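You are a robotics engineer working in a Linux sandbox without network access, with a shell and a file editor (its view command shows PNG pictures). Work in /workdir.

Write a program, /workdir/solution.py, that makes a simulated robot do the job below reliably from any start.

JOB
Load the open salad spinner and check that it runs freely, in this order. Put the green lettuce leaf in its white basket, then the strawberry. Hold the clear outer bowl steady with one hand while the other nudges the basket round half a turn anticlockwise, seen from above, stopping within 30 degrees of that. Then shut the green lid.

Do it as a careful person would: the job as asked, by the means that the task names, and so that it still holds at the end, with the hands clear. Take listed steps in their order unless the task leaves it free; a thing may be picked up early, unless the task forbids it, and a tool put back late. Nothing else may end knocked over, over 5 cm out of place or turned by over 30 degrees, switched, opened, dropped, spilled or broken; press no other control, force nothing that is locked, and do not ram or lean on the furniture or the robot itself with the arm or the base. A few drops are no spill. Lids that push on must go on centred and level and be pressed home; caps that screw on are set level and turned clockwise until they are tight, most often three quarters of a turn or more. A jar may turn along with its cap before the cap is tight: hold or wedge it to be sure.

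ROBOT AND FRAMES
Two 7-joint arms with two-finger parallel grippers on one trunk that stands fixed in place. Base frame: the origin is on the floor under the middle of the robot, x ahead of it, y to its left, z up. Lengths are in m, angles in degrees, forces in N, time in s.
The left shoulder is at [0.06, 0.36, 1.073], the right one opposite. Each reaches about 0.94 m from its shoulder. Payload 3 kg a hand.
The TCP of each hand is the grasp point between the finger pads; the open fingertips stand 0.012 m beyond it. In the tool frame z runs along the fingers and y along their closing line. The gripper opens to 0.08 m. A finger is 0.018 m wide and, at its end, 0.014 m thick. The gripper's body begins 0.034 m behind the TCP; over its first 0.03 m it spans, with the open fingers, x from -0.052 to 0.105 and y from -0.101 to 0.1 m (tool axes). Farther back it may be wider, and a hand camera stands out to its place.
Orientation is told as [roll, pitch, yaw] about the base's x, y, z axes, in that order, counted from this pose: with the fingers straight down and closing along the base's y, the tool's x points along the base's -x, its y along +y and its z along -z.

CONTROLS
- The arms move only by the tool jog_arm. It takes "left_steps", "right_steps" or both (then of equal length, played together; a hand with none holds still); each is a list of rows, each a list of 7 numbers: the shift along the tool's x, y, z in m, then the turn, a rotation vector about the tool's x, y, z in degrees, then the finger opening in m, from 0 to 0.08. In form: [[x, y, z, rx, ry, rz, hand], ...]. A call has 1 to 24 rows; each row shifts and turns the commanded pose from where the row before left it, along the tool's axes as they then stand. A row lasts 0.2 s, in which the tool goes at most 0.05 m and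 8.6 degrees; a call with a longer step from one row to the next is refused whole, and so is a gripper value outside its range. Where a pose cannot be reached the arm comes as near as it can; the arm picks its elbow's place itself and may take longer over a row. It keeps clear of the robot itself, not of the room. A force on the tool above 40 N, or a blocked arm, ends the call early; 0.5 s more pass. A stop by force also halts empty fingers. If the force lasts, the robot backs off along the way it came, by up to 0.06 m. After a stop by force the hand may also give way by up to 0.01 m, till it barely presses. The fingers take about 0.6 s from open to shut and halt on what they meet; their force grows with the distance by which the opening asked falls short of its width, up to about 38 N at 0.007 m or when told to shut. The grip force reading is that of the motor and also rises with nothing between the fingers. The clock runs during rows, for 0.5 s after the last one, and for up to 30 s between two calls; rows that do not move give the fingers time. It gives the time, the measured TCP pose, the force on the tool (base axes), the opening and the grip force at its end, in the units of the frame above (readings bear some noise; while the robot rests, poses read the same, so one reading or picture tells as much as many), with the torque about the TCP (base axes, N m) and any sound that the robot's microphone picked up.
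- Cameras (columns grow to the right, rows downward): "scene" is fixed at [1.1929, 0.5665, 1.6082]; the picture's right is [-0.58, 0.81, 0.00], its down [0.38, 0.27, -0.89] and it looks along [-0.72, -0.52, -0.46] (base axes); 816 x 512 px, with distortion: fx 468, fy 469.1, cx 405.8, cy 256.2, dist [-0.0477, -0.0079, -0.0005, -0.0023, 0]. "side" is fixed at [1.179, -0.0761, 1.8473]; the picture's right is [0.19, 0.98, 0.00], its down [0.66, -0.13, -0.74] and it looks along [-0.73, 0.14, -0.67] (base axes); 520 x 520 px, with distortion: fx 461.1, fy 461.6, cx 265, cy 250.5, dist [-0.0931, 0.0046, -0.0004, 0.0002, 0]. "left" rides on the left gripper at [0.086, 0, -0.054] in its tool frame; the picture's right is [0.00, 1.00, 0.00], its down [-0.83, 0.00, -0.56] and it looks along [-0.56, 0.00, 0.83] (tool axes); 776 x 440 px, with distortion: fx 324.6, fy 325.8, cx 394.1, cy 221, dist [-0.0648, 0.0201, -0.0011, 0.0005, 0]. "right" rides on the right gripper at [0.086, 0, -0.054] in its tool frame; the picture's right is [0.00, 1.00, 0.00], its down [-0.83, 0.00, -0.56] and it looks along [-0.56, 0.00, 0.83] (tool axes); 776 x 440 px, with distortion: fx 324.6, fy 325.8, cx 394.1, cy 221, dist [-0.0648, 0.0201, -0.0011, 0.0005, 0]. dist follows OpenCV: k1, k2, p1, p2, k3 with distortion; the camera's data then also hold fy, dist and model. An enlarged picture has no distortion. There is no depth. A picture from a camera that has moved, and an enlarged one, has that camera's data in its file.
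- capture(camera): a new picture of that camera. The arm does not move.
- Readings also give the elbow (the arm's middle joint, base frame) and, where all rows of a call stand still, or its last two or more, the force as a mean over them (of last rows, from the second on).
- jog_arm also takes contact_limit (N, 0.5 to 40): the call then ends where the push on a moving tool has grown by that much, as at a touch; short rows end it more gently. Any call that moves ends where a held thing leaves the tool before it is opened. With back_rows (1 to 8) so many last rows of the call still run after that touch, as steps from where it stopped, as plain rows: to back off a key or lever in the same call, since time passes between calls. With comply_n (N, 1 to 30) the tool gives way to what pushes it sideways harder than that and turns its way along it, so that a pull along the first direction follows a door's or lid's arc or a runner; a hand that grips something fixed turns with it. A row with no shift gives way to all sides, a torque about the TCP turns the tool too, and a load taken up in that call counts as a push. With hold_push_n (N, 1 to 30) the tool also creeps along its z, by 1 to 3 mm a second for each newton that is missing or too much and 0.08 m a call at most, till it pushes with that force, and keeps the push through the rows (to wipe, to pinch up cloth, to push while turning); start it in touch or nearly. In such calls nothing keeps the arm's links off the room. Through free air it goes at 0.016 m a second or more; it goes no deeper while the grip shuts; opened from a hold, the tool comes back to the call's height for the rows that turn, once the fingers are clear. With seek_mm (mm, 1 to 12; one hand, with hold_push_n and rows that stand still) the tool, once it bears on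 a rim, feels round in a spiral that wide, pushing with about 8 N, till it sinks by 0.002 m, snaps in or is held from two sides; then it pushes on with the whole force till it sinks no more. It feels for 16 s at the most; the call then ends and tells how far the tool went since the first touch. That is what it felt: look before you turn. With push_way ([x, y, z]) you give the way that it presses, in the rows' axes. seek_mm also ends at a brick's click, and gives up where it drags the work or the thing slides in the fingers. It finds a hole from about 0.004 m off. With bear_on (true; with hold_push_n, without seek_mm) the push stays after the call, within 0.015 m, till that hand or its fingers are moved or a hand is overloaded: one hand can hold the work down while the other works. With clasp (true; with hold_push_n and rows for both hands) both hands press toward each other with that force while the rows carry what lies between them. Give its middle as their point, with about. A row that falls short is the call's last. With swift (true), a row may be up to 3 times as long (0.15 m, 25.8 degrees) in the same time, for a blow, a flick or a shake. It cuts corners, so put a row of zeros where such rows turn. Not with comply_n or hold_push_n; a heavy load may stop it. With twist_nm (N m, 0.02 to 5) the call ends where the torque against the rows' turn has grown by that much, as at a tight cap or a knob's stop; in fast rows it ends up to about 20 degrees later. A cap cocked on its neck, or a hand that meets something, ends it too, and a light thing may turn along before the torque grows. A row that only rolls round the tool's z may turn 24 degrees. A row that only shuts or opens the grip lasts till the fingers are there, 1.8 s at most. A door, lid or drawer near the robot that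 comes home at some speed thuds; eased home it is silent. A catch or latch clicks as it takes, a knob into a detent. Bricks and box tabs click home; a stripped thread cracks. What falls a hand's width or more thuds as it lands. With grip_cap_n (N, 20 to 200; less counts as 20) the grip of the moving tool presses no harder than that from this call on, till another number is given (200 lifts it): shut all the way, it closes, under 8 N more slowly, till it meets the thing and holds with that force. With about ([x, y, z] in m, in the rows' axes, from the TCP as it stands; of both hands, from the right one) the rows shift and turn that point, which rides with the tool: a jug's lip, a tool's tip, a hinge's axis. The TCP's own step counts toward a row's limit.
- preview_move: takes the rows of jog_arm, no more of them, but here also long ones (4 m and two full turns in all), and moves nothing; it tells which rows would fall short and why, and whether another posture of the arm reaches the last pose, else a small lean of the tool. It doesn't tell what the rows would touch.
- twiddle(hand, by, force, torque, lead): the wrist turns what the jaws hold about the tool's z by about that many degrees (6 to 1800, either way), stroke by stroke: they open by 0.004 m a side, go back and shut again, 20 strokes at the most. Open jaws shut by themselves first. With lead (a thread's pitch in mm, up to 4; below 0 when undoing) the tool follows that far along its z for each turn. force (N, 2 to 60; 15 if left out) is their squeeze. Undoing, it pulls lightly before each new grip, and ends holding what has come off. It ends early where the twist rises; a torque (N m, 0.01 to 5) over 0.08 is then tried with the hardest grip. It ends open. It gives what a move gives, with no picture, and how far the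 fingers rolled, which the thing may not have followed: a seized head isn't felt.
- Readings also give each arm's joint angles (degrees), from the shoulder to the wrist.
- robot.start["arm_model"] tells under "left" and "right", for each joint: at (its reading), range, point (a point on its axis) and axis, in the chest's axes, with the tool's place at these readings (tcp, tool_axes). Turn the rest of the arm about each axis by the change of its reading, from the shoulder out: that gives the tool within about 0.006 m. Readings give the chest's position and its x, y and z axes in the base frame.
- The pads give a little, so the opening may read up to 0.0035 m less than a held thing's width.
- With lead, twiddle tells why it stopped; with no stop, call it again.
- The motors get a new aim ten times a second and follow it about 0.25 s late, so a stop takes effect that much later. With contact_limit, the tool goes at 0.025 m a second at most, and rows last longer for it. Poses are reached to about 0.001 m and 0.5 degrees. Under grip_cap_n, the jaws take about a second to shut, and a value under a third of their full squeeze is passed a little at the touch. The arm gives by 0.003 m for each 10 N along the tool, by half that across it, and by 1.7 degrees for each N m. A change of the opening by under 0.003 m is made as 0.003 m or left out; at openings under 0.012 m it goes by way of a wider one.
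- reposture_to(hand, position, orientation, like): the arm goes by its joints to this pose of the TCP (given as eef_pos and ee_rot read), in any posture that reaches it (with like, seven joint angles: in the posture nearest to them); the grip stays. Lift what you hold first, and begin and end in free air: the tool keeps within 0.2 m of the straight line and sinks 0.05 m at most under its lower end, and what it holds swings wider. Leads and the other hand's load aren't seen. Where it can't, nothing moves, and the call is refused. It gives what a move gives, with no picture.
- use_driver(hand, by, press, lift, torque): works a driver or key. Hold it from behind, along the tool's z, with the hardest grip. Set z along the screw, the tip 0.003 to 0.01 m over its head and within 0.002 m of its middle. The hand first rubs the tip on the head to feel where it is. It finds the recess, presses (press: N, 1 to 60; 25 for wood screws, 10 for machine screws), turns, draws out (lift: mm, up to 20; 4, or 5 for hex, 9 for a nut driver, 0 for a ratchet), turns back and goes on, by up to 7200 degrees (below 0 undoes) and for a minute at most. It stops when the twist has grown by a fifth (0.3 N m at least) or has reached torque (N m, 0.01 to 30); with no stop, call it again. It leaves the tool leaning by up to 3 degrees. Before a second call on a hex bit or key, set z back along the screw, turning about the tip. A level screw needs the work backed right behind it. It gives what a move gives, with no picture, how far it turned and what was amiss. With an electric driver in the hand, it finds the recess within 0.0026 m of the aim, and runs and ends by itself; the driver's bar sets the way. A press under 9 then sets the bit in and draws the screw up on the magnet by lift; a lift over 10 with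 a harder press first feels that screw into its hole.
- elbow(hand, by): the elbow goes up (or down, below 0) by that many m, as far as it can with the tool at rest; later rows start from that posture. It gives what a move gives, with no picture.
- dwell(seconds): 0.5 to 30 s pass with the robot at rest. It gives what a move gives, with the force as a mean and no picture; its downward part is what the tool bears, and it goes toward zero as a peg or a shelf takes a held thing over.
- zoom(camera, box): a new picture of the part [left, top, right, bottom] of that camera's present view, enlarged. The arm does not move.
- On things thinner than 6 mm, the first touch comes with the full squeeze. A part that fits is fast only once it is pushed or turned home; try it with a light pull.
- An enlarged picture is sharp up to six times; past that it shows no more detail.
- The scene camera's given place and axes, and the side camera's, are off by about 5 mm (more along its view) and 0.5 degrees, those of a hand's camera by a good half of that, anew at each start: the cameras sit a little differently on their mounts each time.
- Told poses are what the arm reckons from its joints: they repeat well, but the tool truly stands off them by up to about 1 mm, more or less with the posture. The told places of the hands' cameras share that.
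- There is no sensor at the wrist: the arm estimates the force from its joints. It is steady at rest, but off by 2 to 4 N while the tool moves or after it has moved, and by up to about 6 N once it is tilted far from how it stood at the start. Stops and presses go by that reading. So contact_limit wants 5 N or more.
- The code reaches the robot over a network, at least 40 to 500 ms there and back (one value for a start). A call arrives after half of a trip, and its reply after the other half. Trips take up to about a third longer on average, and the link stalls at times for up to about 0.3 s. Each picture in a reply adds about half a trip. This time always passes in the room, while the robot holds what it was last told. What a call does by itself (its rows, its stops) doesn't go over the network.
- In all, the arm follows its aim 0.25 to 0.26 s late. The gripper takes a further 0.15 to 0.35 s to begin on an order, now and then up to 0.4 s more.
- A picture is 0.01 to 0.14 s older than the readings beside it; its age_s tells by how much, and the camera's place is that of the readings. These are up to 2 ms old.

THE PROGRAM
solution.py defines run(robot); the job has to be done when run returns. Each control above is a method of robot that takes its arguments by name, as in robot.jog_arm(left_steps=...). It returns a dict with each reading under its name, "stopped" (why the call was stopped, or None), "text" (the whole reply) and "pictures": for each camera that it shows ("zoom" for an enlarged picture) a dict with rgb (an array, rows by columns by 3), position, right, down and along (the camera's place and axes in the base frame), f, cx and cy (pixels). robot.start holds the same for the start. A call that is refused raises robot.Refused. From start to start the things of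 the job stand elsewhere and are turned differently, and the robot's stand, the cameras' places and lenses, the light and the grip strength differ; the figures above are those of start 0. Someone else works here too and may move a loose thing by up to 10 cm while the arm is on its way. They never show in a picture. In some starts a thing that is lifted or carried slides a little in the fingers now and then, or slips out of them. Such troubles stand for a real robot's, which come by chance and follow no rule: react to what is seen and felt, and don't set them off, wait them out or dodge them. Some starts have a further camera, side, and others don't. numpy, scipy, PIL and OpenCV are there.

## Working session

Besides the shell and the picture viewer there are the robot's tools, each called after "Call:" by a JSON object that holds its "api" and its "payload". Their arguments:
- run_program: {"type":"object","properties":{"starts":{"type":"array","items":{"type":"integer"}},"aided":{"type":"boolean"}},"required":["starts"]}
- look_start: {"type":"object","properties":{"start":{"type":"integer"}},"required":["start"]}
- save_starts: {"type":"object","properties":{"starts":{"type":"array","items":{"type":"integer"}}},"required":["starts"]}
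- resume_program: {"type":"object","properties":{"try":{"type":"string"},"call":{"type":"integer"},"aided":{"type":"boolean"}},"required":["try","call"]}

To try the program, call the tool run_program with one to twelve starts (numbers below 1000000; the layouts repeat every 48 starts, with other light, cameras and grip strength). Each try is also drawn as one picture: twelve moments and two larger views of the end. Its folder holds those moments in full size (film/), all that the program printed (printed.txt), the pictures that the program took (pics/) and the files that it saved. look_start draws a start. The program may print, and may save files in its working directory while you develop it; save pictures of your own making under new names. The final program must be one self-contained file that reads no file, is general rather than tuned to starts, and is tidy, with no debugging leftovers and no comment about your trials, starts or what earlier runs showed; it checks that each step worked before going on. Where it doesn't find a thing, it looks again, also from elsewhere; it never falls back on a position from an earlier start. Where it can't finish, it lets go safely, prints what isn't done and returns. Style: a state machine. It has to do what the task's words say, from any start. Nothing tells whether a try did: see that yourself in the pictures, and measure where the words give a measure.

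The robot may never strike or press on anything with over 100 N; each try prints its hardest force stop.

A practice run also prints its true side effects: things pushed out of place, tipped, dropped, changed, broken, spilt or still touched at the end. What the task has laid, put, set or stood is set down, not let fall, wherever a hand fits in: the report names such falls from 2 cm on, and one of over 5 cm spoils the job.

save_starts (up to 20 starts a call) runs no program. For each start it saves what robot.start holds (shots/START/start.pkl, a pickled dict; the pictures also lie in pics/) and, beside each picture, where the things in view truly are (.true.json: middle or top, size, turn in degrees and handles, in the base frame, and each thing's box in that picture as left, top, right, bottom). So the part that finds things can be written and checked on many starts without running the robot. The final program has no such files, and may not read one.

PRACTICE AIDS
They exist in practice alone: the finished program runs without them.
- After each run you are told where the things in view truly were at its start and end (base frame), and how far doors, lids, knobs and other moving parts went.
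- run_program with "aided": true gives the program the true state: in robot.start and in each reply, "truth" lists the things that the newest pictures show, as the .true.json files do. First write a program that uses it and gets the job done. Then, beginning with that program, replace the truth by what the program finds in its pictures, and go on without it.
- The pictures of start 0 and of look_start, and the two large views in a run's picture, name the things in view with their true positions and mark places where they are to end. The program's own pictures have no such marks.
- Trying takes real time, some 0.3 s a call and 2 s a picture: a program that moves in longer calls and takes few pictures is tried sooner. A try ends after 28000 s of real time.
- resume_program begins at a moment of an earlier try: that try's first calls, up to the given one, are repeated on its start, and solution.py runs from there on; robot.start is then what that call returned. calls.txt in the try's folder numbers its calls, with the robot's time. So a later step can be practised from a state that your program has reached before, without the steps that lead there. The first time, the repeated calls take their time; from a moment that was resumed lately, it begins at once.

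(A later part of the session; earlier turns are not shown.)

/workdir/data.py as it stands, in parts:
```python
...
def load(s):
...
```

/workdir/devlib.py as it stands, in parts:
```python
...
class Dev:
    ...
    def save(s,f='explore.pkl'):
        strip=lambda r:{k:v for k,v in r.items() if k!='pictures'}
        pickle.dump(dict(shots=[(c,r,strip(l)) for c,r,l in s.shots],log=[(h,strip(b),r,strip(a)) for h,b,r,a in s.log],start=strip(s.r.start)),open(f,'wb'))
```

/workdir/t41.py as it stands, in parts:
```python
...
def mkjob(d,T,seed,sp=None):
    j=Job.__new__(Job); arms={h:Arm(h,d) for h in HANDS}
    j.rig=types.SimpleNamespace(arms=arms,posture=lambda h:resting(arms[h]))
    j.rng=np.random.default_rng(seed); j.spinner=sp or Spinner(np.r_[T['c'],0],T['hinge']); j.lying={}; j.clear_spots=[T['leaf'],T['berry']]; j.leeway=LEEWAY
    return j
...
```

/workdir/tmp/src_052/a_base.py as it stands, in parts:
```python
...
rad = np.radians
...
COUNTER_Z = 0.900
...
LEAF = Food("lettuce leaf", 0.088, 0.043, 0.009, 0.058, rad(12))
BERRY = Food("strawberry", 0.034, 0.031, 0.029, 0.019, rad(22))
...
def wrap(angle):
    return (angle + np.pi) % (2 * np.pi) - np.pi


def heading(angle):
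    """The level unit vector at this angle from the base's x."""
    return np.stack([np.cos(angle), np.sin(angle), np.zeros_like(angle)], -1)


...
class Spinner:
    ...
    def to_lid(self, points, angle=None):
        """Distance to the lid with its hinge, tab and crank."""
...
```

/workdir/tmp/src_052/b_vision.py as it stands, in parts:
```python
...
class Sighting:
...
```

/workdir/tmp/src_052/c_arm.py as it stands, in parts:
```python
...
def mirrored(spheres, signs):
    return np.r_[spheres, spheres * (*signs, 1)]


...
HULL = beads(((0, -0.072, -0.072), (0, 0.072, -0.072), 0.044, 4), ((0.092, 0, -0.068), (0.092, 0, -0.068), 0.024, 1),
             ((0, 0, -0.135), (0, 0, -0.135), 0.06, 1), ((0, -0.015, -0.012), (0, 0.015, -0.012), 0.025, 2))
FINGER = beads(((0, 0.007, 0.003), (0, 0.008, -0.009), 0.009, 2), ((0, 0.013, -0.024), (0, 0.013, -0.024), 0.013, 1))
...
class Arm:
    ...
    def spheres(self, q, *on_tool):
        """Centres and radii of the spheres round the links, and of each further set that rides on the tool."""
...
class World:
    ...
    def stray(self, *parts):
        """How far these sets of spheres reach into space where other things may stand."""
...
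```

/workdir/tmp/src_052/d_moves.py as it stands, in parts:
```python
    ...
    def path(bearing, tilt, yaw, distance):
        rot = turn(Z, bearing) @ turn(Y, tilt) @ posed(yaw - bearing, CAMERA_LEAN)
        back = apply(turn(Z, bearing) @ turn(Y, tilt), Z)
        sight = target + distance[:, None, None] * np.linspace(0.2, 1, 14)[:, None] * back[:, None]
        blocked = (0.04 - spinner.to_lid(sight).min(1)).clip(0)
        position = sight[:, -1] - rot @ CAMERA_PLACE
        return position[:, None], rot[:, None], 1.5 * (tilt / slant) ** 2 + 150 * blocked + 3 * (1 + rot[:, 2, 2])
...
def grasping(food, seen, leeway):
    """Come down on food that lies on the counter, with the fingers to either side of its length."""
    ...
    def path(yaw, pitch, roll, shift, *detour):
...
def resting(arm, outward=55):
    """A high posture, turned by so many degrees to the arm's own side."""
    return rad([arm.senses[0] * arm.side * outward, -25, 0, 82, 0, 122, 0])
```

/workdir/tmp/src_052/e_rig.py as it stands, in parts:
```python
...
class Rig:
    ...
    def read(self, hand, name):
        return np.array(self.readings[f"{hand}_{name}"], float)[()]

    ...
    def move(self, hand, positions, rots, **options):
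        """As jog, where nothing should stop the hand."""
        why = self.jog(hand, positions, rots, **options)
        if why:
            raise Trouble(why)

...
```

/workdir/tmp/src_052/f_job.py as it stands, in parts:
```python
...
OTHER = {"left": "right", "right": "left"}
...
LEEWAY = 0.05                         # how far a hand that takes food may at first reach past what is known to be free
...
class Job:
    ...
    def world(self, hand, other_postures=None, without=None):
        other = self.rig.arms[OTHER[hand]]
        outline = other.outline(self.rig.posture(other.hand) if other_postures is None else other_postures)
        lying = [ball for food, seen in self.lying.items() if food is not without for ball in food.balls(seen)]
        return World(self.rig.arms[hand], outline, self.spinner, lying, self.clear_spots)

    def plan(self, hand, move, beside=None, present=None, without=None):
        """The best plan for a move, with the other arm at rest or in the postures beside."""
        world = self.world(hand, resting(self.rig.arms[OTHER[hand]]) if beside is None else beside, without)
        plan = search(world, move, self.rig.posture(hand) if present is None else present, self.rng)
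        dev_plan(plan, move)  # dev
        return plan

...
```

```bash
cd /workdir; cat t41.py; cat data.py; cat t46.py | head -40; cat t47.py | head -40
```

```text
import sys,time,types
exec(''.join(open('src/'+f).read() for f in('a_base.py','b_vision.py','c_arm.py','d_moves.py','e_rig.py','f_job.py')))
from data import load
np.set_printoptions(precision=3,suppress=True,linewidth=200)
V='v' in sys.argv
def dev_plan(plan,move):
    if V: print('    plan', move.path.__qualname__.split('.')[0], plan.hand, 'cost %.2f fault %.4f' % (plan.cost, plan.fault), plan.numbers.round(3), np.degrees(plan.postures[0]).round())
def mkjob(d,T,seed,sp=None):
    j=Job.__new__(Job); arms={h:Arm(h,d) for h in HANDS}
    j.rig=types.SimpleNamespace(arms=arms,posture=lambda h:resting(arms[h]))
    j.rng=np.random.default_rng(seed); j.spinner=sp or Spinner(np.r_[T['c'],0],T['hinge']); j.lying={}; j.clear_spots=[T['leaf'],T['berry']]; j.leeway=LEEWAY
    return j
if __name__=='__main__':
  for s in map(int,[a for a in sys.argv[1:] if a!='v']):
    d,T=load(s)
    for seed in range(2):
        j=mkjob(d,T,seed); t=time.time()
        out=[j.plan_both(h) for h in HANDS]
        print(s,' | '.join('%s %.2f/%.4f %.2f/%.4f'%(a.hand[0],a.cost,a.fault,b.cost,b.fault) for a,b in out),'%.1fs'%(time.time()-t),flush=True)
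import pickle,json,glob,numpy as np
def load(s):
    d=pickle.load(open(f'/workdir/shots/{s}/start.pkl','rb')); th={}
    for f in glob.glob(f'/workdir/shots/{s}/pics/*.true.json'):
        for t in json.load(open(f))['things']:
            th[t['name']+('T' if 'top' in t else '')]=t
    pv=np.array(th['salad spinner lid']['pivot']); c=np.array(th['salad spinner basket']['pivot'])
    T=dict(c=c[:2],hinge=np.arctan2(*(pv-c)[1::-1]),leaf=np.array(th['lettuce leaf']['centre']),leaf_yaw=th['lettuce leaf']['yaw'],
           berry=np.array(th['strawberry']['centre']),berry_yaw=th['strawberry']['yaw'])
    return d,T
exec(open('t41.py').read().split("if __name__")[0])
def tryout(j):
    t=time.time(); options=[]
    for pair in j.pairings():
        options.append(pair); V and print(pair[0].hand,pair[0].numbers,['%.2f %.4f'%(p.cost,p.fault) for p in pair])
        if all(p.sound for p in pair): break
    a,b=min(options,key=joint_rank); t=time.time()-t; r=''
    if a.usable and b.usable:
        rest={h:resting(j.rig.arms[h]) for h in HANDS}
        c1=route(j.world(a.hand,rest[b.hand]),rest[a.hand],a.postures[0],j.rng,0.018)
        c2=route(j.world(b.hand,a.postures[-1]),rest[b.hand],b.postures[0],j.rng,0.0)
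        # way out: the nudger at its start, the holder backed off
        r='routes %s %s'%tuple('NONE' if c is None else len(c) for c in (c1,c2))
        wd=j.world(a.hand,b.postures[0]).judge(a.postures,0.018,touches='bowl')[0].min()
        outs=[route(j.world(p.hand,o.postures[0]),p.postures[0],rest[p.hand],j.rng,0.018) for p,o in((a,b),(b,a))]
        r+=' backoff %.3f outs %s'%(wd,['NONE' if c is None else len(c) for c in outs])
    return 'n=%d %s %.2f/%.4f %.2f/%.4f %.0fs %s'%(len(options),a.hand[0],a.cost,a.fault,b.cost,b.fault,t,r)
if __name__=='__main__':
  for s in map(int,[a for a in sys.argv[1:] if a!='v']):
    d,T=load(s)
    for seed in range(2): print(s,tryout(mkjob(d,T,seed)),flush=True)
exec(open('t46.py').read().split("if __name__=='__main__':\n  for s")[0])
rg=np.random.default_rng(int(sys.argv[1]))
for i in range(int(sys.argv[2])):
    s=int(rg.integers(36)); d,T=load(s); sp=Spinner(np.r_[T['c']+rg.normal(0,0.015,2),0],rg.uniform(-np.pi,np.pi))
    j=mkjob(d,T,i,sp); r=tryout(j)
    sh=min((j.plan(h,j.shutting()) for h in HANDS),key=lambda p:p.rank)
    print(s,sp.centre[:2],'%4.0f'%np.degrees(sp.facing),r,'| shut %s %.2f/%.4f end %.0f'%(sh.hand[0],sh.cost,sh.fault,np.degrees(sh.numbers[0])),flush=True)
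```

```bash
cd /workdir; cat > t50.py <<'E'
exec(open('t41.py').read().split("if __name__")[0])
def dev_print(*a): pass
def leaf_sighting(T,noise=None):
    a=rad(T['leaf_yaw']+90); p=T['leaf']+0.008*heading(np.array(a))
    return Sighting(p,a)
def show(p): return '%s c%5.1f f%.4f pitch%4.0f askew%4.0f toward%5.1f'%(p.hand[0],p.cost,p.fault,np.degrees(p.numbers[1]),np.degrees(wrap(2*p.numbers[0])/2),1000*p.numbers[3]*np.cos(p.numbers[0])*np.sign(p.numbers[1]))
if __name__=='__main__':
  for s in map(int,[a for a in sys.argv[1:] if a!='v']):
    d,T=load(s); j=mkjob(d,T,0); j.loaded=[]
    j.lying={LEAF:leaf_sighting(T),BERRY:Sighting(T['berry'],rad(T['berry_yaw']+90))}
    out=[]
    for food,h in((LEAF,'right'),(BERRY,'left')):
        p=j.plan(h,grasping(food,j.lying[food],LEEWAY),without=food); out.append(show(p))
    print(s,' | '.join(out),flush=True)
E
export OMP_NUM_THREADS=1 OPENBLAS_NUM_THREADS=1; (python t50.py $(seq 0 23) > tmp/a.txt & python t50.py $(seq 24 47) > tmp/b.txt; wait); cat tmp/a.txt tmp/b.txt
```

```text
0 r c  1.3 f0.0000 pitch  15 askew   4 toward  0.3 | l c  1.1 f0.0000 pitch   3 askew   7 toward -0.0
1 r c  0.8 f0.0000 pitch -11 askew  -2 toward  0.6 | l c  0.6 f0.0000 pitch -12 askew  -1 toward -0.0
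2 r c  0.5 f0.0000 pitch  -4 askew  -2 toward  0.0 | l c  0.5 f0.0000 pitch  -1 askew  -1 toward  0.0
3 r c  1.4 f0.0000 pitch -12 askew   4 toward  0.2 | l c  1.5 f0.0000 pitch -31 askew  -3 toward  0.0
4 r c  5.5 f0.0006 pitch -20 askew -14 toward  0.1 | l c  0.7 f0.0000 pitch  14 askew   2 toward  0.0
5 r c  0.5 f0.0000 pitch  -0 askew  -1 toward -0.6 | l c  1.0 f0.0000 pitch -17 askew  -8 toward  0.0
6 r c 10.8 f0.0005 pitch -32 askew  26 toward  0.5 | l c  0.5 f0.0000 pitch  -0 askew  -1 toward -0.0
7 r c  2.1 f0.0000 pitch -19 askew  -5 toward  0.5 | l c  0.8 f0.0000 pitch  -0 askew   2 toward  0.0
8 r c  0.9 f0.0000 pitch   0 askew  -0 toward -0.3 | l c  0.9 f0.0000 pitch -21 askew  -7 toward  0.0
9 r c  1.6 f0.0000 pitch  18 askew   4 toward  0.4 | l c  0.6 f0.0000 pitch   5 askew  -1 toward -0.0
10 r c  0.4 f0.0000 pitch  -1 askew   0 toward -0.1 | l c  1.4 f0.0000 pitch  11 askew   1 toward -0.0
11 r c  1.2 f0.0000 pitch -14 askew   4 toward  0.4 | l c  1.1 f0.0000 pitch  -4 askew  -3 toward  0.0
12 r c  4.5 f0.0005 pitch -18 askew  -9 toward -0.2 | l c  1.1 f0.0000 pitch -19 askew   9 toward  0.0
13 r c  7.0 f0.0006 pitch -32 askew  16 toward  1.1 | l c  0.4 f0.0000 pitch   0 askew  -0 toward -0.0
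14 r c  0.6 f0.0000 pitch   6 askew  -0 toward -0.3 | l c  0.7 f0.0000 pitch  -2 askew   4 toward  0.0
15 r c  0.5 f0.0000 pitch   2 askew  -0 toward  0.4 | l c  1.2 f0.0000 pitch  -0 askew  -9 toward  0.0
16 r c  0.5 f0.0000 pitch   4 askew   1 toward  0.5 | l c  1.8 f0.0000 pitch -24 askew  13 toward -0.0
17 r c  0.4 f0.0000 pitch  -2 askew  -1 toward -0.3 | l c  6.0 f0.0002 pitch  49 askew -27 toward  0.0
18 r c 22.5 f0.0006 pitch  49 askew  45 toward  3.0 | l c  1.5 f0.0000 pitch -22 askew  -5 toward -0.0
19 r c  1.6 f0.0000 pitch  -2 askew   8 toward -0.2 | l c  1.0 f0.0000 pitch -21 askew  -5 toward -0.0
20 r c  5.4 f0.0005 pitch  21 askew  14 toward -0.4 | l c  0.5 f0.0000 pitch -10 askew  -2 toward  0.0
21 r c  3.4 f0.0000 pitch -19 askew  -6 toward  0.3 | l c 21.8 f0.0043 pitch  57 askew  79 toward -0.0
22 r c  0.5 f0.0000 pitch  -1 askew   1 toward  0.1 | l c  1.9 f0.0000 pitch   4 askew  -9 toward -0.0
23 r c  0.5 f0.0000 pitch   3 askew  -0 toward  0.0 | l c  1.0 f0.0000 pitch -17 askew   9 toward  0.0
24 r c 13.2 f0.0004 pitch  51 askew -25 toward -1.3 | l c  1.0 f0.0000 pitch  22 askew  -6 toward  0.0
25 r c  0.7 f0.0000 pitch  -9 askew  -2 toward  0.8 | l c  4.4 f0.0001 pitch -14 askew   3 toward  0.0
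26 r c  0.5 f0.0000 pitch  -3 askew   1 toward  0.3 | l c  2.0 f0.0000 pitch -24 askew  14 toward -0.0
27 r c  0.4 f0.0000 pitch  -3 askew  -1 toward -0.1 | l c  0.4 f0.0000 pitch   2 askew   1 toward  0.0
28 r c  1.0 f0.0000 pitch -11 askew  -3 toward  0.5 | l c  2.0 f0.0000 pitch  28 askew -13 toward  0.0
29 r c  0.9 f0.0000 pitch -12 askew   3 toward  0.4 | l c  7.3 f0.0005 pitch  17 askew -18 toward  0.0
30 r c 52.0 f0.0007 pitch  53 askew -56 toward -4.3 | l c  1.0 f0.0000 pitch  24 askew  -7 toward  0.0
31 r c  1.0 f0.0000 pitch  17 askew  -3 toward -0.6 | l c  3.2 f0.0000 pitch  -1 askew  -0 toward -0.0
32 r c  0.4 f0.0000 pitch   0 askew   0 toward -0.3 | l c  0.5 f0.0000 pitch  -6 askew   1 toward -0.0
33 r c  2.8 f0.0000 pitch -20 askew   6 toward  0.5 | l c  3.0 f0.0000 pitch -22 askew  15 toward  0.0
34 r c  1.2 f0.0000 pitch  -0 askew  -0 toward  0.2 | l c  3.1 f0.0000 pitch  -0 askew  -1 toward  0.0
35 r c  0.7 f0.0000 pitch  -7 askew   3 toward -0.1 | l c  0.9 f0.0000 pitch -22 askew  -7 toward -0.0
36 r c  0.7 f0.0000 pitch  -9 askew  -2 toward  0.3 | l c  2.1 f0.0000 pitch  23 askew -14 toward  0.0
37 r c  1.2 f0.0000 pitch -12 askew  -2 toward  0.1 | l c  3.1 f0.0000 pitch   0 askew  -1 toward  0.0
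38 r c  0.5 f0.0000 pitch  -4 askew   2 toward -0.2 | l c  0.6 f0.0000 pitch -12 askew  -2 toward  0.0
39 r c  7.8 f0.0006 pitch -18 askew -23 toward -2.1 | l c  0.5 f0.0000 pitch  -6 askew  -2 toward -0.0
40 r c  2.8 f0.0000 pitch  17 askew   6 toward  0.4 | l c  0.6 f0.0000 pitch  -9 askew  -5 toward -0.0
41 r c  0.4 f0.0000 pitch   3 askew  -0 toward  0.2 | l c  3.0 f0.0000 pitch  -0 askew   0 toward  0.0
42 r c  0.6 f0.0000 pitch  -7 askew  -1 toward  0.3 | l c  0.6 f0.0000 pitch -11 askew  -4 toward  0.0
43 r c  1.8 f0.0000 pitch  17 askew   5 toward  0.3 | l c  3.0 f0.0000 pitch -24 askew  15 toward  0.0
44 r c  4.3 f0.0004 pitch -17 askew  -8 toward  0.1 | l c  2.7 f0.0000 pitch  28 askew -16 toward -0.0
45 r c  0.7 f0.0000 pitch  -9 askew   2 toward  0.6 | l c  3.8 f0.0000 pitch  43 askew  15 toward  0.0
46 r c  4.5 f0.0002 pitch -17 askew -10 toward  0.5 | l c  2.7 f0.0000 pitch  38 askew  11 toward -0.0
47 r c  2.4 f0.0000 pitch  18 askew   5 toward  0.4 | l c  2.3 f0.0000 pitch  -3 askew  -8 toward -0.0
```

```bash
cd /workdir; cat > t51.py <<'E'
exec(open('t50.py').read().split("if __name__=='__main__':\n  for s")[0])
def binding(w,p,move):
    q=p.postures
    fingers=np.vstack([mirrored(FINGER+(0,move.opening/2,0,0),(1,-1,1))])
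    parts=dict(zip(('links','hull','palm','fing'),w.arm.spheres(q,HULL,w.arm.palm,fingers)))
    th={'counter':lambda p:p[...,2]-COUNTER_Z,'bowl':w.spinner.to_bowl,'lid':lambda p:w.spinner.to_lid(p)}
    out=[]
    for n in('links','palm','fing'):
        for k,f in th.items():
            if (n,k)==('fing','counter'): continue
            r=(f(parts[n][0])-parts[n][1]).min()
            if r<0.02: out.append('%s-%s %.1f'%(n,k,r*1000))
    out.append('stray %.0f'%(1000*w.stray(parts['links'],parts['hull']).max()))
    lim=np.minimum(q-w.arm.low,w.arm.high-q).min(0)
    out+=['j%d'%(i+1) for i in np.flatnonzero(lim<0.02)]
    return ' '.join(out)
if __name__=='__main__':
  for s in map(int,[a for a in sys.argv[1:] if a!='v']):
    d,T=load(s); j=mkjob(d,T,0); j.loaded=[]
    j.lying={LEAF:leaf_sighting(T),BERRY:Sighting(T['berry'],rad(T['berry_yaw']+90))}
    food,h=(BERRY,'left') if s in(17,21,29) else (LEAF,'right')
    print(s,'spinner',T['c'],'%.0f'%np.degrees(T['hinge']),food.name,j.lying[food].position[:2],'%.0f'%np.degrees(wrap(j.lying[food].axis)))
    for lee in(0.05,0.2):
        mv=grasping(food,j.lying[food],lee); p=j.plan(h,mv,without=food)
        print('   ',lee,show(p),binding(j.world(h,resting(j.rig.arms[OTHER[h]]),food),p,mv),flush=True)
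E
export OMP_NUM_THREADS=1 OPENBLAS_NUM_THREADS=1; (python t51.py 4 6 13 18 21 > tmp/a.txt & python t51.py 17 24 29 30 39 > tmp/b.txt; wait); cat tmp/a.txt tmp/b.txt; for r in runs/*_start18 runs/*_start66 runs/*_start114 runs/*_start21 runs/*_start69 runs/*_start117; do echo $r; grep -E "^(pick|place|The job|Not done)|plan grasping" $r/printed.txt | cut -c1-140 | head -12; done
```

```text
4 spinner [0.681 0.028] 171 lettuce leaf [ 0.761 -0.313] -131
    0.05 r c  5.5 f0.0006 pitch -20 askew -14 toward  0.1 stray 51
    0.2 r c  3.9 f0.0000 pitch   5 askew   2 toward  0.1 stray 55
6 spinner [ 0.623 -0.04 ] -99 lettuce leaf [ 0.754 -0.283] 2
    0.05 r c 10.8 f0.0005 pitch -32 askew  26 toward  0.5 links-lid 14.5 palm-counter 2.9 palm-lid 17.1 stray 42
    0.2 r c 11.1 f0.0005 pitch -32 askew  26 toward  0.9 links-lid 14.5 palm-counter 2.8 stray 50
13 spinner [ 0.781 -0.065] -87 lettuce leaf [ 0.797 -0.266] -174
    0.05 r c  7.0 f0.0006 pitch -32 askew  16 toward  1.1 palm-counter 2.4 palm-bowl 5.4 palm-lid 7.5 stray 29
    0.2 r c  6.9 f0.0005 pitch -32 askew  16 toward  2.3 links-lid 19.1 palm-counter 2.5 palm-bowl 5.2 palm-lid 7.6 stray 27
18 spinner [0.452 0.463] 109 lettuce leaf [0.717 0.283] -31
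    0.05 r c 22.5 f0.0006 pitch  49 askew  45 toward  3.0 links-counter 10.1 palm-counter 6.9 stray 0 j4
    0.2 r c 22.5 f0.0006 pitch  49 askew  45 toward  2.1 links-counter 10.6 palm-counter 7.4 stray 0 j4
21 spinner [0.655 0.193] 99 strawberry [0.741 0.407] -120
    0.05 l c 21.0 f0.0044 pitch  57 askew  78 toward -0.0 links-counter 5.7 links-lid 11.7 palm-counter 0.3 palm-lid 3.6 stray 39 j7
    0.2 l c 10.5 f0.0003 pitch -26 askew   7 toward -0.0 links-lid 14.7 palm-counter 18.1 stray 86 j2
17 spinner [0.725 0.033] 72 strawberry [0.938 0.303] -168
    0.05 l c  5.8 f0.0006 pitch -35 askew -12 toward  0.0 links-lid 18.2 palm-counter 2.4 palm-lid 12.2 stray 28
    0.2 l c  5.9 f0.0000 pitch -35 askew -13 toward  0.0 links-lid 18.1 palm-counter 3.6 palm-lid 11.9 stray 23
24 spinner [0.617 0.048] -87 lettuce leaf [ 0.824 -0.141] -102
    0.05 r c 13.2 f0.0004 pitch  51 askew -25 toward -1.3 links-lid 18.8 palm-counter 5.5 palm-lid 18.2 stray 50 j2
    0.2 r c  8.6 f0.0005 pitch -23 askew   9 toward  0.3 links-lid 14.5 stray 71
29 spinner [0.615 0.159] 98 strawberry [0.773 0.357] -3
    0.05 l c  7.3 f0.0000 pitch  18 askew -19 toward  0.0 links-bowl 12.3 links-lid 17.0 palm-lid 9.4 stray 47
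    0.2 l c  7.3 f0.0000 pitch  17 askew -17 toward  0.0 links-bowl 11.7 links-lid 15.1 palm-lid 11.6 stray 51
30 spinner [ 0.626 -0.126] -87 lettuce leaf [ 0.791 -0.36 ] -84
    0.05 r c 52.0 f0.0007 pitch  53 askew -56 toward -4.3 links-counter 18.5 palm-counter 2.3 palm-lid 7.4 stray 51
    0.2 r c  8.0 f0.0005 pitch  18 askew   9 toward  0.1 links-lid 14.5 stray 69
39 spinner [0.727 0.013] -154 lettuce leaf [ 0.793 -0.341] 63
    0.05 r c  7.8 f0.0006 pitch -18 askew -23 toward -2.1 stray 51
    0.2 r c  3.9 f0.0000 pitch  -1 askew  -0 toward  0.1 stray 56
runs/036_start18
    plan grasping left cost 1.87 fault 0.0000 [ 0.083 -0.254  0.    -0.    -0.003 -0.     0.   ] [ 16.  13. -11. 114.  11.  40. -25.]
    plan grasping left cost 1.65 fault 0.0000 [ 0.083 -0.254  0.    -0.    -0.003 -0.     0.   ] [ 15.  13. -10. 113.  11.  41. -28.]
place: stopped (left hand): the held thing left the tool; the commanded pose is now the measured one
    plan grasping left cost 1.17 fault 0.0000 [-2.728  0.403  0.031  0.     0.002 -0.015  0.006] [   3.  -58.  -70.  153.  -56.   47. -181.]
    plan grasping left cost 0.86 fault 0.0000 [-2.728  0.403  0.031  0.     0.002 -0.015  0.006] [   4.  -57.  -70.  153.  -55.   47. -182.]
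The job is done.
runs/043_start66
    plan grasping left cost 2.00 fault 0.0000 [ 0.086 -0.275  0.    -0.     0.003 -0.004  0.   ] [ 16.  11. -11. 117.  12.  38. -27.]
    plan grasping left cost 1.66 fault 0.0000 [ 0.086 -0.275  0.    -0.     0.003 -0.004  0.   ] [ 15.  11.  -9. 116.  11.  38. -26.]
pick: the lettuce leaf has been moved
    plan grasping left cost 2.29 fault 0.0000 [ 0.096 -0.31   0.    -0.     0.004 -0.006  0.   ] [ 13.  19. -12. 107.  15.  39. -29.]
    plan grasping left cost 2.07 fault 0.0000 [ 0.096 -0.31   0.    -0.     0.004 -0.006  0.   ] [ 11.  19. -10. 107.  14.  39. -28.]
    plan grasping left cost 1.22 fault 0.0000 [ 3.6    0.441  0.01   0.     0.002 -0.013  0.005] [   3.  -61.  -71.  154.  -61.   46. -176.]
    plan grasping left cost 1.23 fault 0.0000 [ 2.991  0.456  0.066  0.     0.005 -0.015  0.008] [   2.  -62.  -71.  156.  -65.   46. -164.]
pick: the strawberry has slipped out
    plan grasping left cost 1.14 fault 0.0000 [ 3.03   0.461  0.052  0.    -0.007 -0.011  0.011] [  -2.  -57.  -70.  158.  -61.   40. -170.]
    plan grasping left cost 1.12 fault 0.0000 [ 3.03   0.461  0.052  0.    -0.007 -0.011  0.011] [  -2.  -58.  -70.  158.  -62.   41. -170.]
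The job is done.
runs/044_start66
runs/045_start66
runs/046_start66
runs/047_start114
    plan grasping left cost 1.93 fault 0.0000 [ 0.089 -0.272  0.    -0.     0.002 -0.004  0.   ] [ 13.  11.  -7. 116.  10.  38. -26.]
    plan grasping left cost 1.57 fault 0.0000 [ 0.089 -0.272  0.    -0.     0.002 -0.004  0.   ] [ 11.  11.  -6. 116.  10.  38. -25.]
    plan grasping left cost 1.36 fault 0.0000 [ 3.531  0.519  0.025  0.     0.001 -0.012  0.005] [   1.  -60.  -72.  157.  -59.   39. -182.]
    plan grasping left cost 1.42 fault 0.0000 [ 2.971  0.488  0.08   0.     0.005 -0.016  0.008] [   0.  -61.  -71.  157.  -67.   43. -160.]
    plan grasping left cost 1.39 fault 0.0000 [ 2.971  0.488  0.08   0.     0.005 -0.016  0.008] [  -1.  -59.  -70.  158.  -66.   41. -161.]
The job is done.
runs/036_start21
    plan grasping right cost 2.87 fault 0.0000 [-0.097 -0.283  0.    -0.    -0.    -0.001  0.001] [ 15.  16. -10. 109.  17.  42. -43.]
    plan grasping right cost 2.64 fault 0.0000 [-0.097 -0.283  0.    -0.    -0.    -0.001  0.001] [ 15.  17. -10. 108.  17.  43. -43.]
    plan grasping left cost 11.79 fault 0.0007 [ 1.933 -0.513  0.209  0.     0.007  0.052  0.004] [ 32.  67. -67.  41.  32. 112. 103.]
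    plan grasping right cost 5.81 fault 0.1518 [ 0.183 -0.907  0.101  0.     0.041  0.008  0.01 ] [ 74.  89. -75.  33.  44.  38.  47.]
    plan grasping left cost 9.51 fault 0.0036 [ 1.9   -0.588  0.209  0.     0.004  0.041  0.001] [ 29.  63. -52.  42.  15. 109. 105.]
    plan grasping left cost 9.55 fault 0.0037 [ 1.9   -0.59   0.209  0.     0.008  0.043  0.   ] [ 30.  63. -52.  42.  15. 109. 106.]
pick: stopped in row 6 (left hand): the force on the tool changed by as much as was asked; the commanded pose now lies on the row's line, as
    plan grasping left cost 11.45 fault 0.0004 [2.042 0.943 0.094 0.    0.023 0.014 0.025] [ -5.  27. -19. 100.  66.  76.  60.]
    plan grasping right cost 7.23 fault 0.1503 [ 0.413 -0.958  0.107  0.     0.027  0.07   0.   ] [ 67.  78. -36.  33.   4.  25.  45.]
    plan grasping left cost 11.10 fault 0.0002 [1.916 0.944 0.014 0.    0.011 0.017 0.03 ] [  2.  29. -28. 100.  70.  80.  54.]
    plan grasping left cost 10.95 fault 0.0006 [1.916 0.944 0.014 0.    0.011 0.017 0.03 ] [  0.  29. -26. 100.  69.  79.  54.]
The job is done.
runs/043_start69
    plan grasping right cost 3.00 fault 0.0000 [-0.11  -0.313  0.    -0.     0.003  0.007  0.   ] [ 16.  14. -11. 113.  19.  39. -44.]
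    plan grasping right cost 2.71 fault 0.0000 [-0.11  -0.313  0.    -0.     0.003  0.007  0.   ] [ 15.  15. -10. 112.  18.  39. -43.]
    plan grasping left cost 8.12 fault 0.0052 [ 2.371  1.017 -0.209  0.    -0.013 -0.003  0.047] [ -69.   56.   60.   98. -155.  -17.  -98.]
    plan grasping right cost 4.28 fault 0.1513 [ 0.947 -0.624 -0.076  0.    -0.028  0.008  0.019] [50. 58. -3. 56.  2. 19. -5.]
pick: the strawberry is out of reach
    plan grasping left cost 7.34 fault 0.0033 [ 2.387  0.997 -0.191  0.    -0.015 -0.023  0.043] [ -69.   54.   57.   96. -153.  -21.  -99.]
    plan grasping right cost 5.74 fault 0.1450 [ 3.306  0.942 -0.134  0.    -0.035  0.015  0.012] [  58.   90.  -50.    8.   10.   43. -122.
pick: the left arm took another posture
    plan grasping left cost 8.84 fault 0.0033 [ 2.377  0.999 -0.199  0.    -0.041 -0.024  0.044] [ -68.   56.   56.   94. -154.  -22.  -99.]
    plan grasping right cost 7.25 fault 0.1531 [ 0.53  -0.857  0.182  0.     0.057  0.043  0.011] [ 58.  71. -15.  42.   8.  18.  18.]
    plan grasping left cost 16.27 fault 0.0005 [ 1.136  0.957 -0.209  0.    -0.003 -0.005  0.043] [ -92.   90.   83.  121.  -84.   29. -200.
    plan grasping left cost 15.93 fault 0.0009 [ 1.136  0.957 -0.209  0.    -0.003 -0.005  0.043] [ -91.   87.   82.  121.  -82.   26. -200.
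runs/047_start117
    plan grasping right cost 2.91 fault 0.0000 [-0.108 -0.311  0.    -0.     0.002  0.007  0.   ] [ 13.  14.  -8. 113.  17.  39. -43.]
    plan grasping right cost 2.56 fault 0.0000 [-0.108 -0.311  0.    -0.     0.002  0.007  0.   ] [ 11.  15.  -5. 112.  16.  39. -41.]
    plan grasping left cost 7.76 fault 0.0041 [ 2.372  0.982 -0.204  0.    -0.012 -0.004  0.022] [ -89.   61.   71.  129.  -64.    1. -200.]
    plan grasping right cost 6.19 fault 0.1445 [ 0.362 -1.044 -0.061  0.    -0.039  0.022  0.043] [ 74.  72. -48.  54.  -1.  11.  55.]
pick: the strawberry is out of reach
    plan grasping left cost 7.65 fault 0.0028 [ 2.363  0.993 -0.206  0.    -0.012 -0.011  0.005] [ -76.   51.   61.  103. -154.  -22.  -99.]
    plan grasping right cost 6.32 fault 0.1436 [-2.826  1.083 -0.075  0.    -0.004 -0.057  0.005] [  73.   81.  -54.   36.    8.   25. -122.
    plan grasping left cost 16.01 fault 0.0062 [ 0.699  1.038 -0.209  0.    -0.031  0.063  0.017] [  8.  23. -36. 119.  81.  76.  37.]
pick: the left hand has no room for it
    plan grasping left cost 15.07 fault 0.0061 [ 0.698  1.037 -0.209  0.    -0.015  0.041  0.016] [  2.  23. -29. 115.  79.  75.  40.]
    plan grasping right cost 6.26 fault 0.1489 [-3.378  0.701  0.104  0.    -0.045 -0.038  0.007] [  57.   67.  -12.   43.    4.   31. -176.
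pick: the strawberry is out of reach
```

```bash
cd /workdir; cat > t52.py <<'E'
exec(open('t51.py').read().split("if __name__=='__main__':\n  for s")[0])
cases={'493':(493,(0.777,-0.0683),-86.3,(0.7975,-0.2664),7,0.05),
       '493moved':(493,(0.777,-0.0683),-86.3,(0.8177,-0.2643),-4,0.08),
       '510':(510,None,None,(0.7922,-0.3643),-83,0.036),
       '510b':(510,None,None,(0.7922,-0.3643),-83,0.046),
       '510c':(510,None,None,(0.7922,-0.3643),-83,0.056),
       '510turned':(510,None,None,(0.8115,-0.3313),57,0.046)}
for name in sys.argv[1:]:
    s,c,f,p,a,lee=cases[name]; d,T=load(s)
    for sh in(0.008,0.0):
      for seed in range(2):
        j=mkjob(d,T,seed,c and Spinner(np.r_[c,0],rad(f))); j.loaded=[]
        j.lying={LEAF:Sighting(np.r_[p,0.9045],rad(a))}; j.clear_spots=[j.lying[LEAF].position,T['berry'],T['leaf']]
        mv=grasping(LEAF,j.lying[LEAF],lee); mv.bounds[3]=(-sh,sh)
        pl=j.plan('right',mv,without=LEAF)
        print(name,sh,show(pl),binding(j.world('right',resting(j.rig.arms['left']),LEAF),pl,mv),flush=True)
E
export OMP_NUM_THREADS=1 OPENBLAS_NUM_THREADS=1; (python t52.py 493 493moved 510turned > tmp/a.txt & python t52.py 510 510b 510c > tmp/b.txt; wait); cat tmp/a.txt tmp/b.txt; python - <<'E'
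import glob, os
from PIL import Image, ImageDraw
fs=[f for f in sorted(glob.glob('runs/053_start510/pics/*_right.png'))][1:]
print([os.path.basename(f) for f in fs])
fs=fs[:4]+[f for f in sorted(glob.glob('runs/053_start510/pics/*_side.png'))][:2]
sheet=Image.new('RGB',(776*2,440*2+520))
for i,f in enumerate(fs):
    im=Image.open(f).convert('RGB'); d=ImageDraw.Draw(im); d.rectangle([0,0,130,12],fill='black'); d.text((2,0),os.path.basename(f),fill='yellow')
    sheet.paste(im,(776*(i%2),440*(i//2)))
sheet.save('tmp/s510.png')
E
```

```text
493 0.008 r c  7.7 f0.0005 pitch -32 askew  17 toward  3.9 palm-counter 2.5 palm-bowl 4.8 palm-lid 7.5 stray 30
493 0.008 r c  7.7 f0.0005 pitch -32 askew  18 toward  3.3 palm-counter 2.5 palm-bowl 5.7 palm-lid 8.0 stray 31
493 0.0 r c  8.1 f0.0006 pitch -32 askew  19 toward -0.0 links-lid 17.6 palm-counter 2.4 palm-bowl 5.9 palm-lid 7.5 stray 34
493 0.0 r c  8.1 f0.0005 pitch -32 askew  19 toward -0.0 links-lid 17.4 palm-counter 2.5 palm-bowl 6.0 palm-lid 7.5 stray 35
493moved 0.008 r c 16.0 f0.0049 pitch -34 askew  31 toward  6.8 links-lid 10.1 palm-counter -1.9 palm-bowl 3.1 palm-lid 3.2 stray 51
493moved 0.008 r c 16.8 f0.0049 pitch -34 askew  31 toward  6.8 links-lid 10.1 palm-counter -1.9 palm-bowl 3.1 palm-lid 3.1 stray 33
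493moved 0.0 r c  8.3 f0.0080 pitch  59 askew  16 toward -0.0 palm-counter -5.0 palm-bowl -5.0 palm-lid -0.0 stray 9
493moved 0.0 r c 13.1 f0.0080 pitch -36 askew  30 toward -0.0 links-lid 7.0 palm-counter -5.0 palm-bowl 1.9 palm-lid 0.1 stray 38
510turned 0.008 r c 15.0 f0.0014 pitch  53 askew -18 toward -7.6 links-counter 16.7 links-lid 15.4 palm-counter 1.8 palm-lid 6.6 stray 47
510turned 0.008 r c 13.3 f0.0015 pitch  54 askew -19 toward -3.6 links-counter 16.7 links-lid 15.2 palm-counter 1.5 palm-lid 6.7 stray 47
510turned 0.0 r c 12.6 f0.0017 pitch  54 askew -19 toward -0.0 links-counter 15.0 links-lid 17.7 palm-counter 1.3 palm-lid 6.5 stray 48
510turned 0.0 r c 12.7 f0.0016 pitch  54 askew -19 toward -0.0 links-counter 15.0 links-lid 17.4 palm-counter 1.4 palm-lid 6.4 stray 48
510 0.008 r c 85.6 f0.0021 pitch  54 askew -62 toward -3.7 links-counter 13.6 palm-counter 0.9 palm-lid 6.0 stray 38
510 0.008 r c 86.8 f0.0021 pitch  54 askew -62 toward -3.6 links-counter 10.6 palm-counter 0.9 palm-lid 5.9 stray 38
510 0.0 r c132.7 f0.0027 pitch  54 askew -66 toward  0.0 links-counter 7.4 palm-counter 0.6 palm-lid 5.3 stray 39
510 0.0 r c132.7 f0.0025 pitch  54 askew -66 toward  0.0 links-counter 8.5 palm-counter 0.5 palm-lid 5.5 stray 39
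510b 0.008 r c 47.5 f0.0004 pitch  51 askew -55 toward -4.4 palm-counter 4.8 palm-lid 9.1 stray 46 j2
510b 0.008 r c 46.7 f0.0006 pitch  52 askew -55 toward -4.6 palm-counter 3.8 palm-lid 11.2 stray 47 j7
510b 0.0 r c 70.3 f0.0006 pitch  52 askew -60 toward  0.0 palm-counter 3.4 palm-lid 8.1 stray 47
510b 0.0 r c 70.7 f0.0006 pitch  52 askew -60 toward  0.0 palm-counter 3.5 palm-lid 7.6 stray 47
510c 0.008 r c 40.6 f0.0006 pitch  48 askew -54 toward  1.6 palm-counter 8.9 palm-lid 14.3 stray 57 j2 j7
510c 0.008 r c 16.1 f0.0018 pitch  13 askew  31 toward  6.9 links-lid 13.3 stray 58
510c 0.0 r c 37.0 f0.0001 pitch  44 askew -52 toward  0.0 links-lid 15.6 palm-counter 13.8 palm-lid 8.4 stray 56 j7
510c 0.0 r c 36.6 f0.0004 pitch  45 askew -52 toward  0.0 links-lid 17.5 palm-counter 12.9 palm-lid 9.6 stray 56 j2 j7
['004_right.png', '016_right.png', '018_right.png', '021_right.png', '029_right.png', '039_right.png', '043_right.png', '048_right.png', '051_right.png', '055_right.png', '059_right.png', '063_right.png', '069_right.png', '071_right.png', '227_right.png', '231_right.png', '234_right.png', '309_right.png', '313_right.png', '320_right.png', '424_right.png', '437_right.png', '440_right.png']
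```

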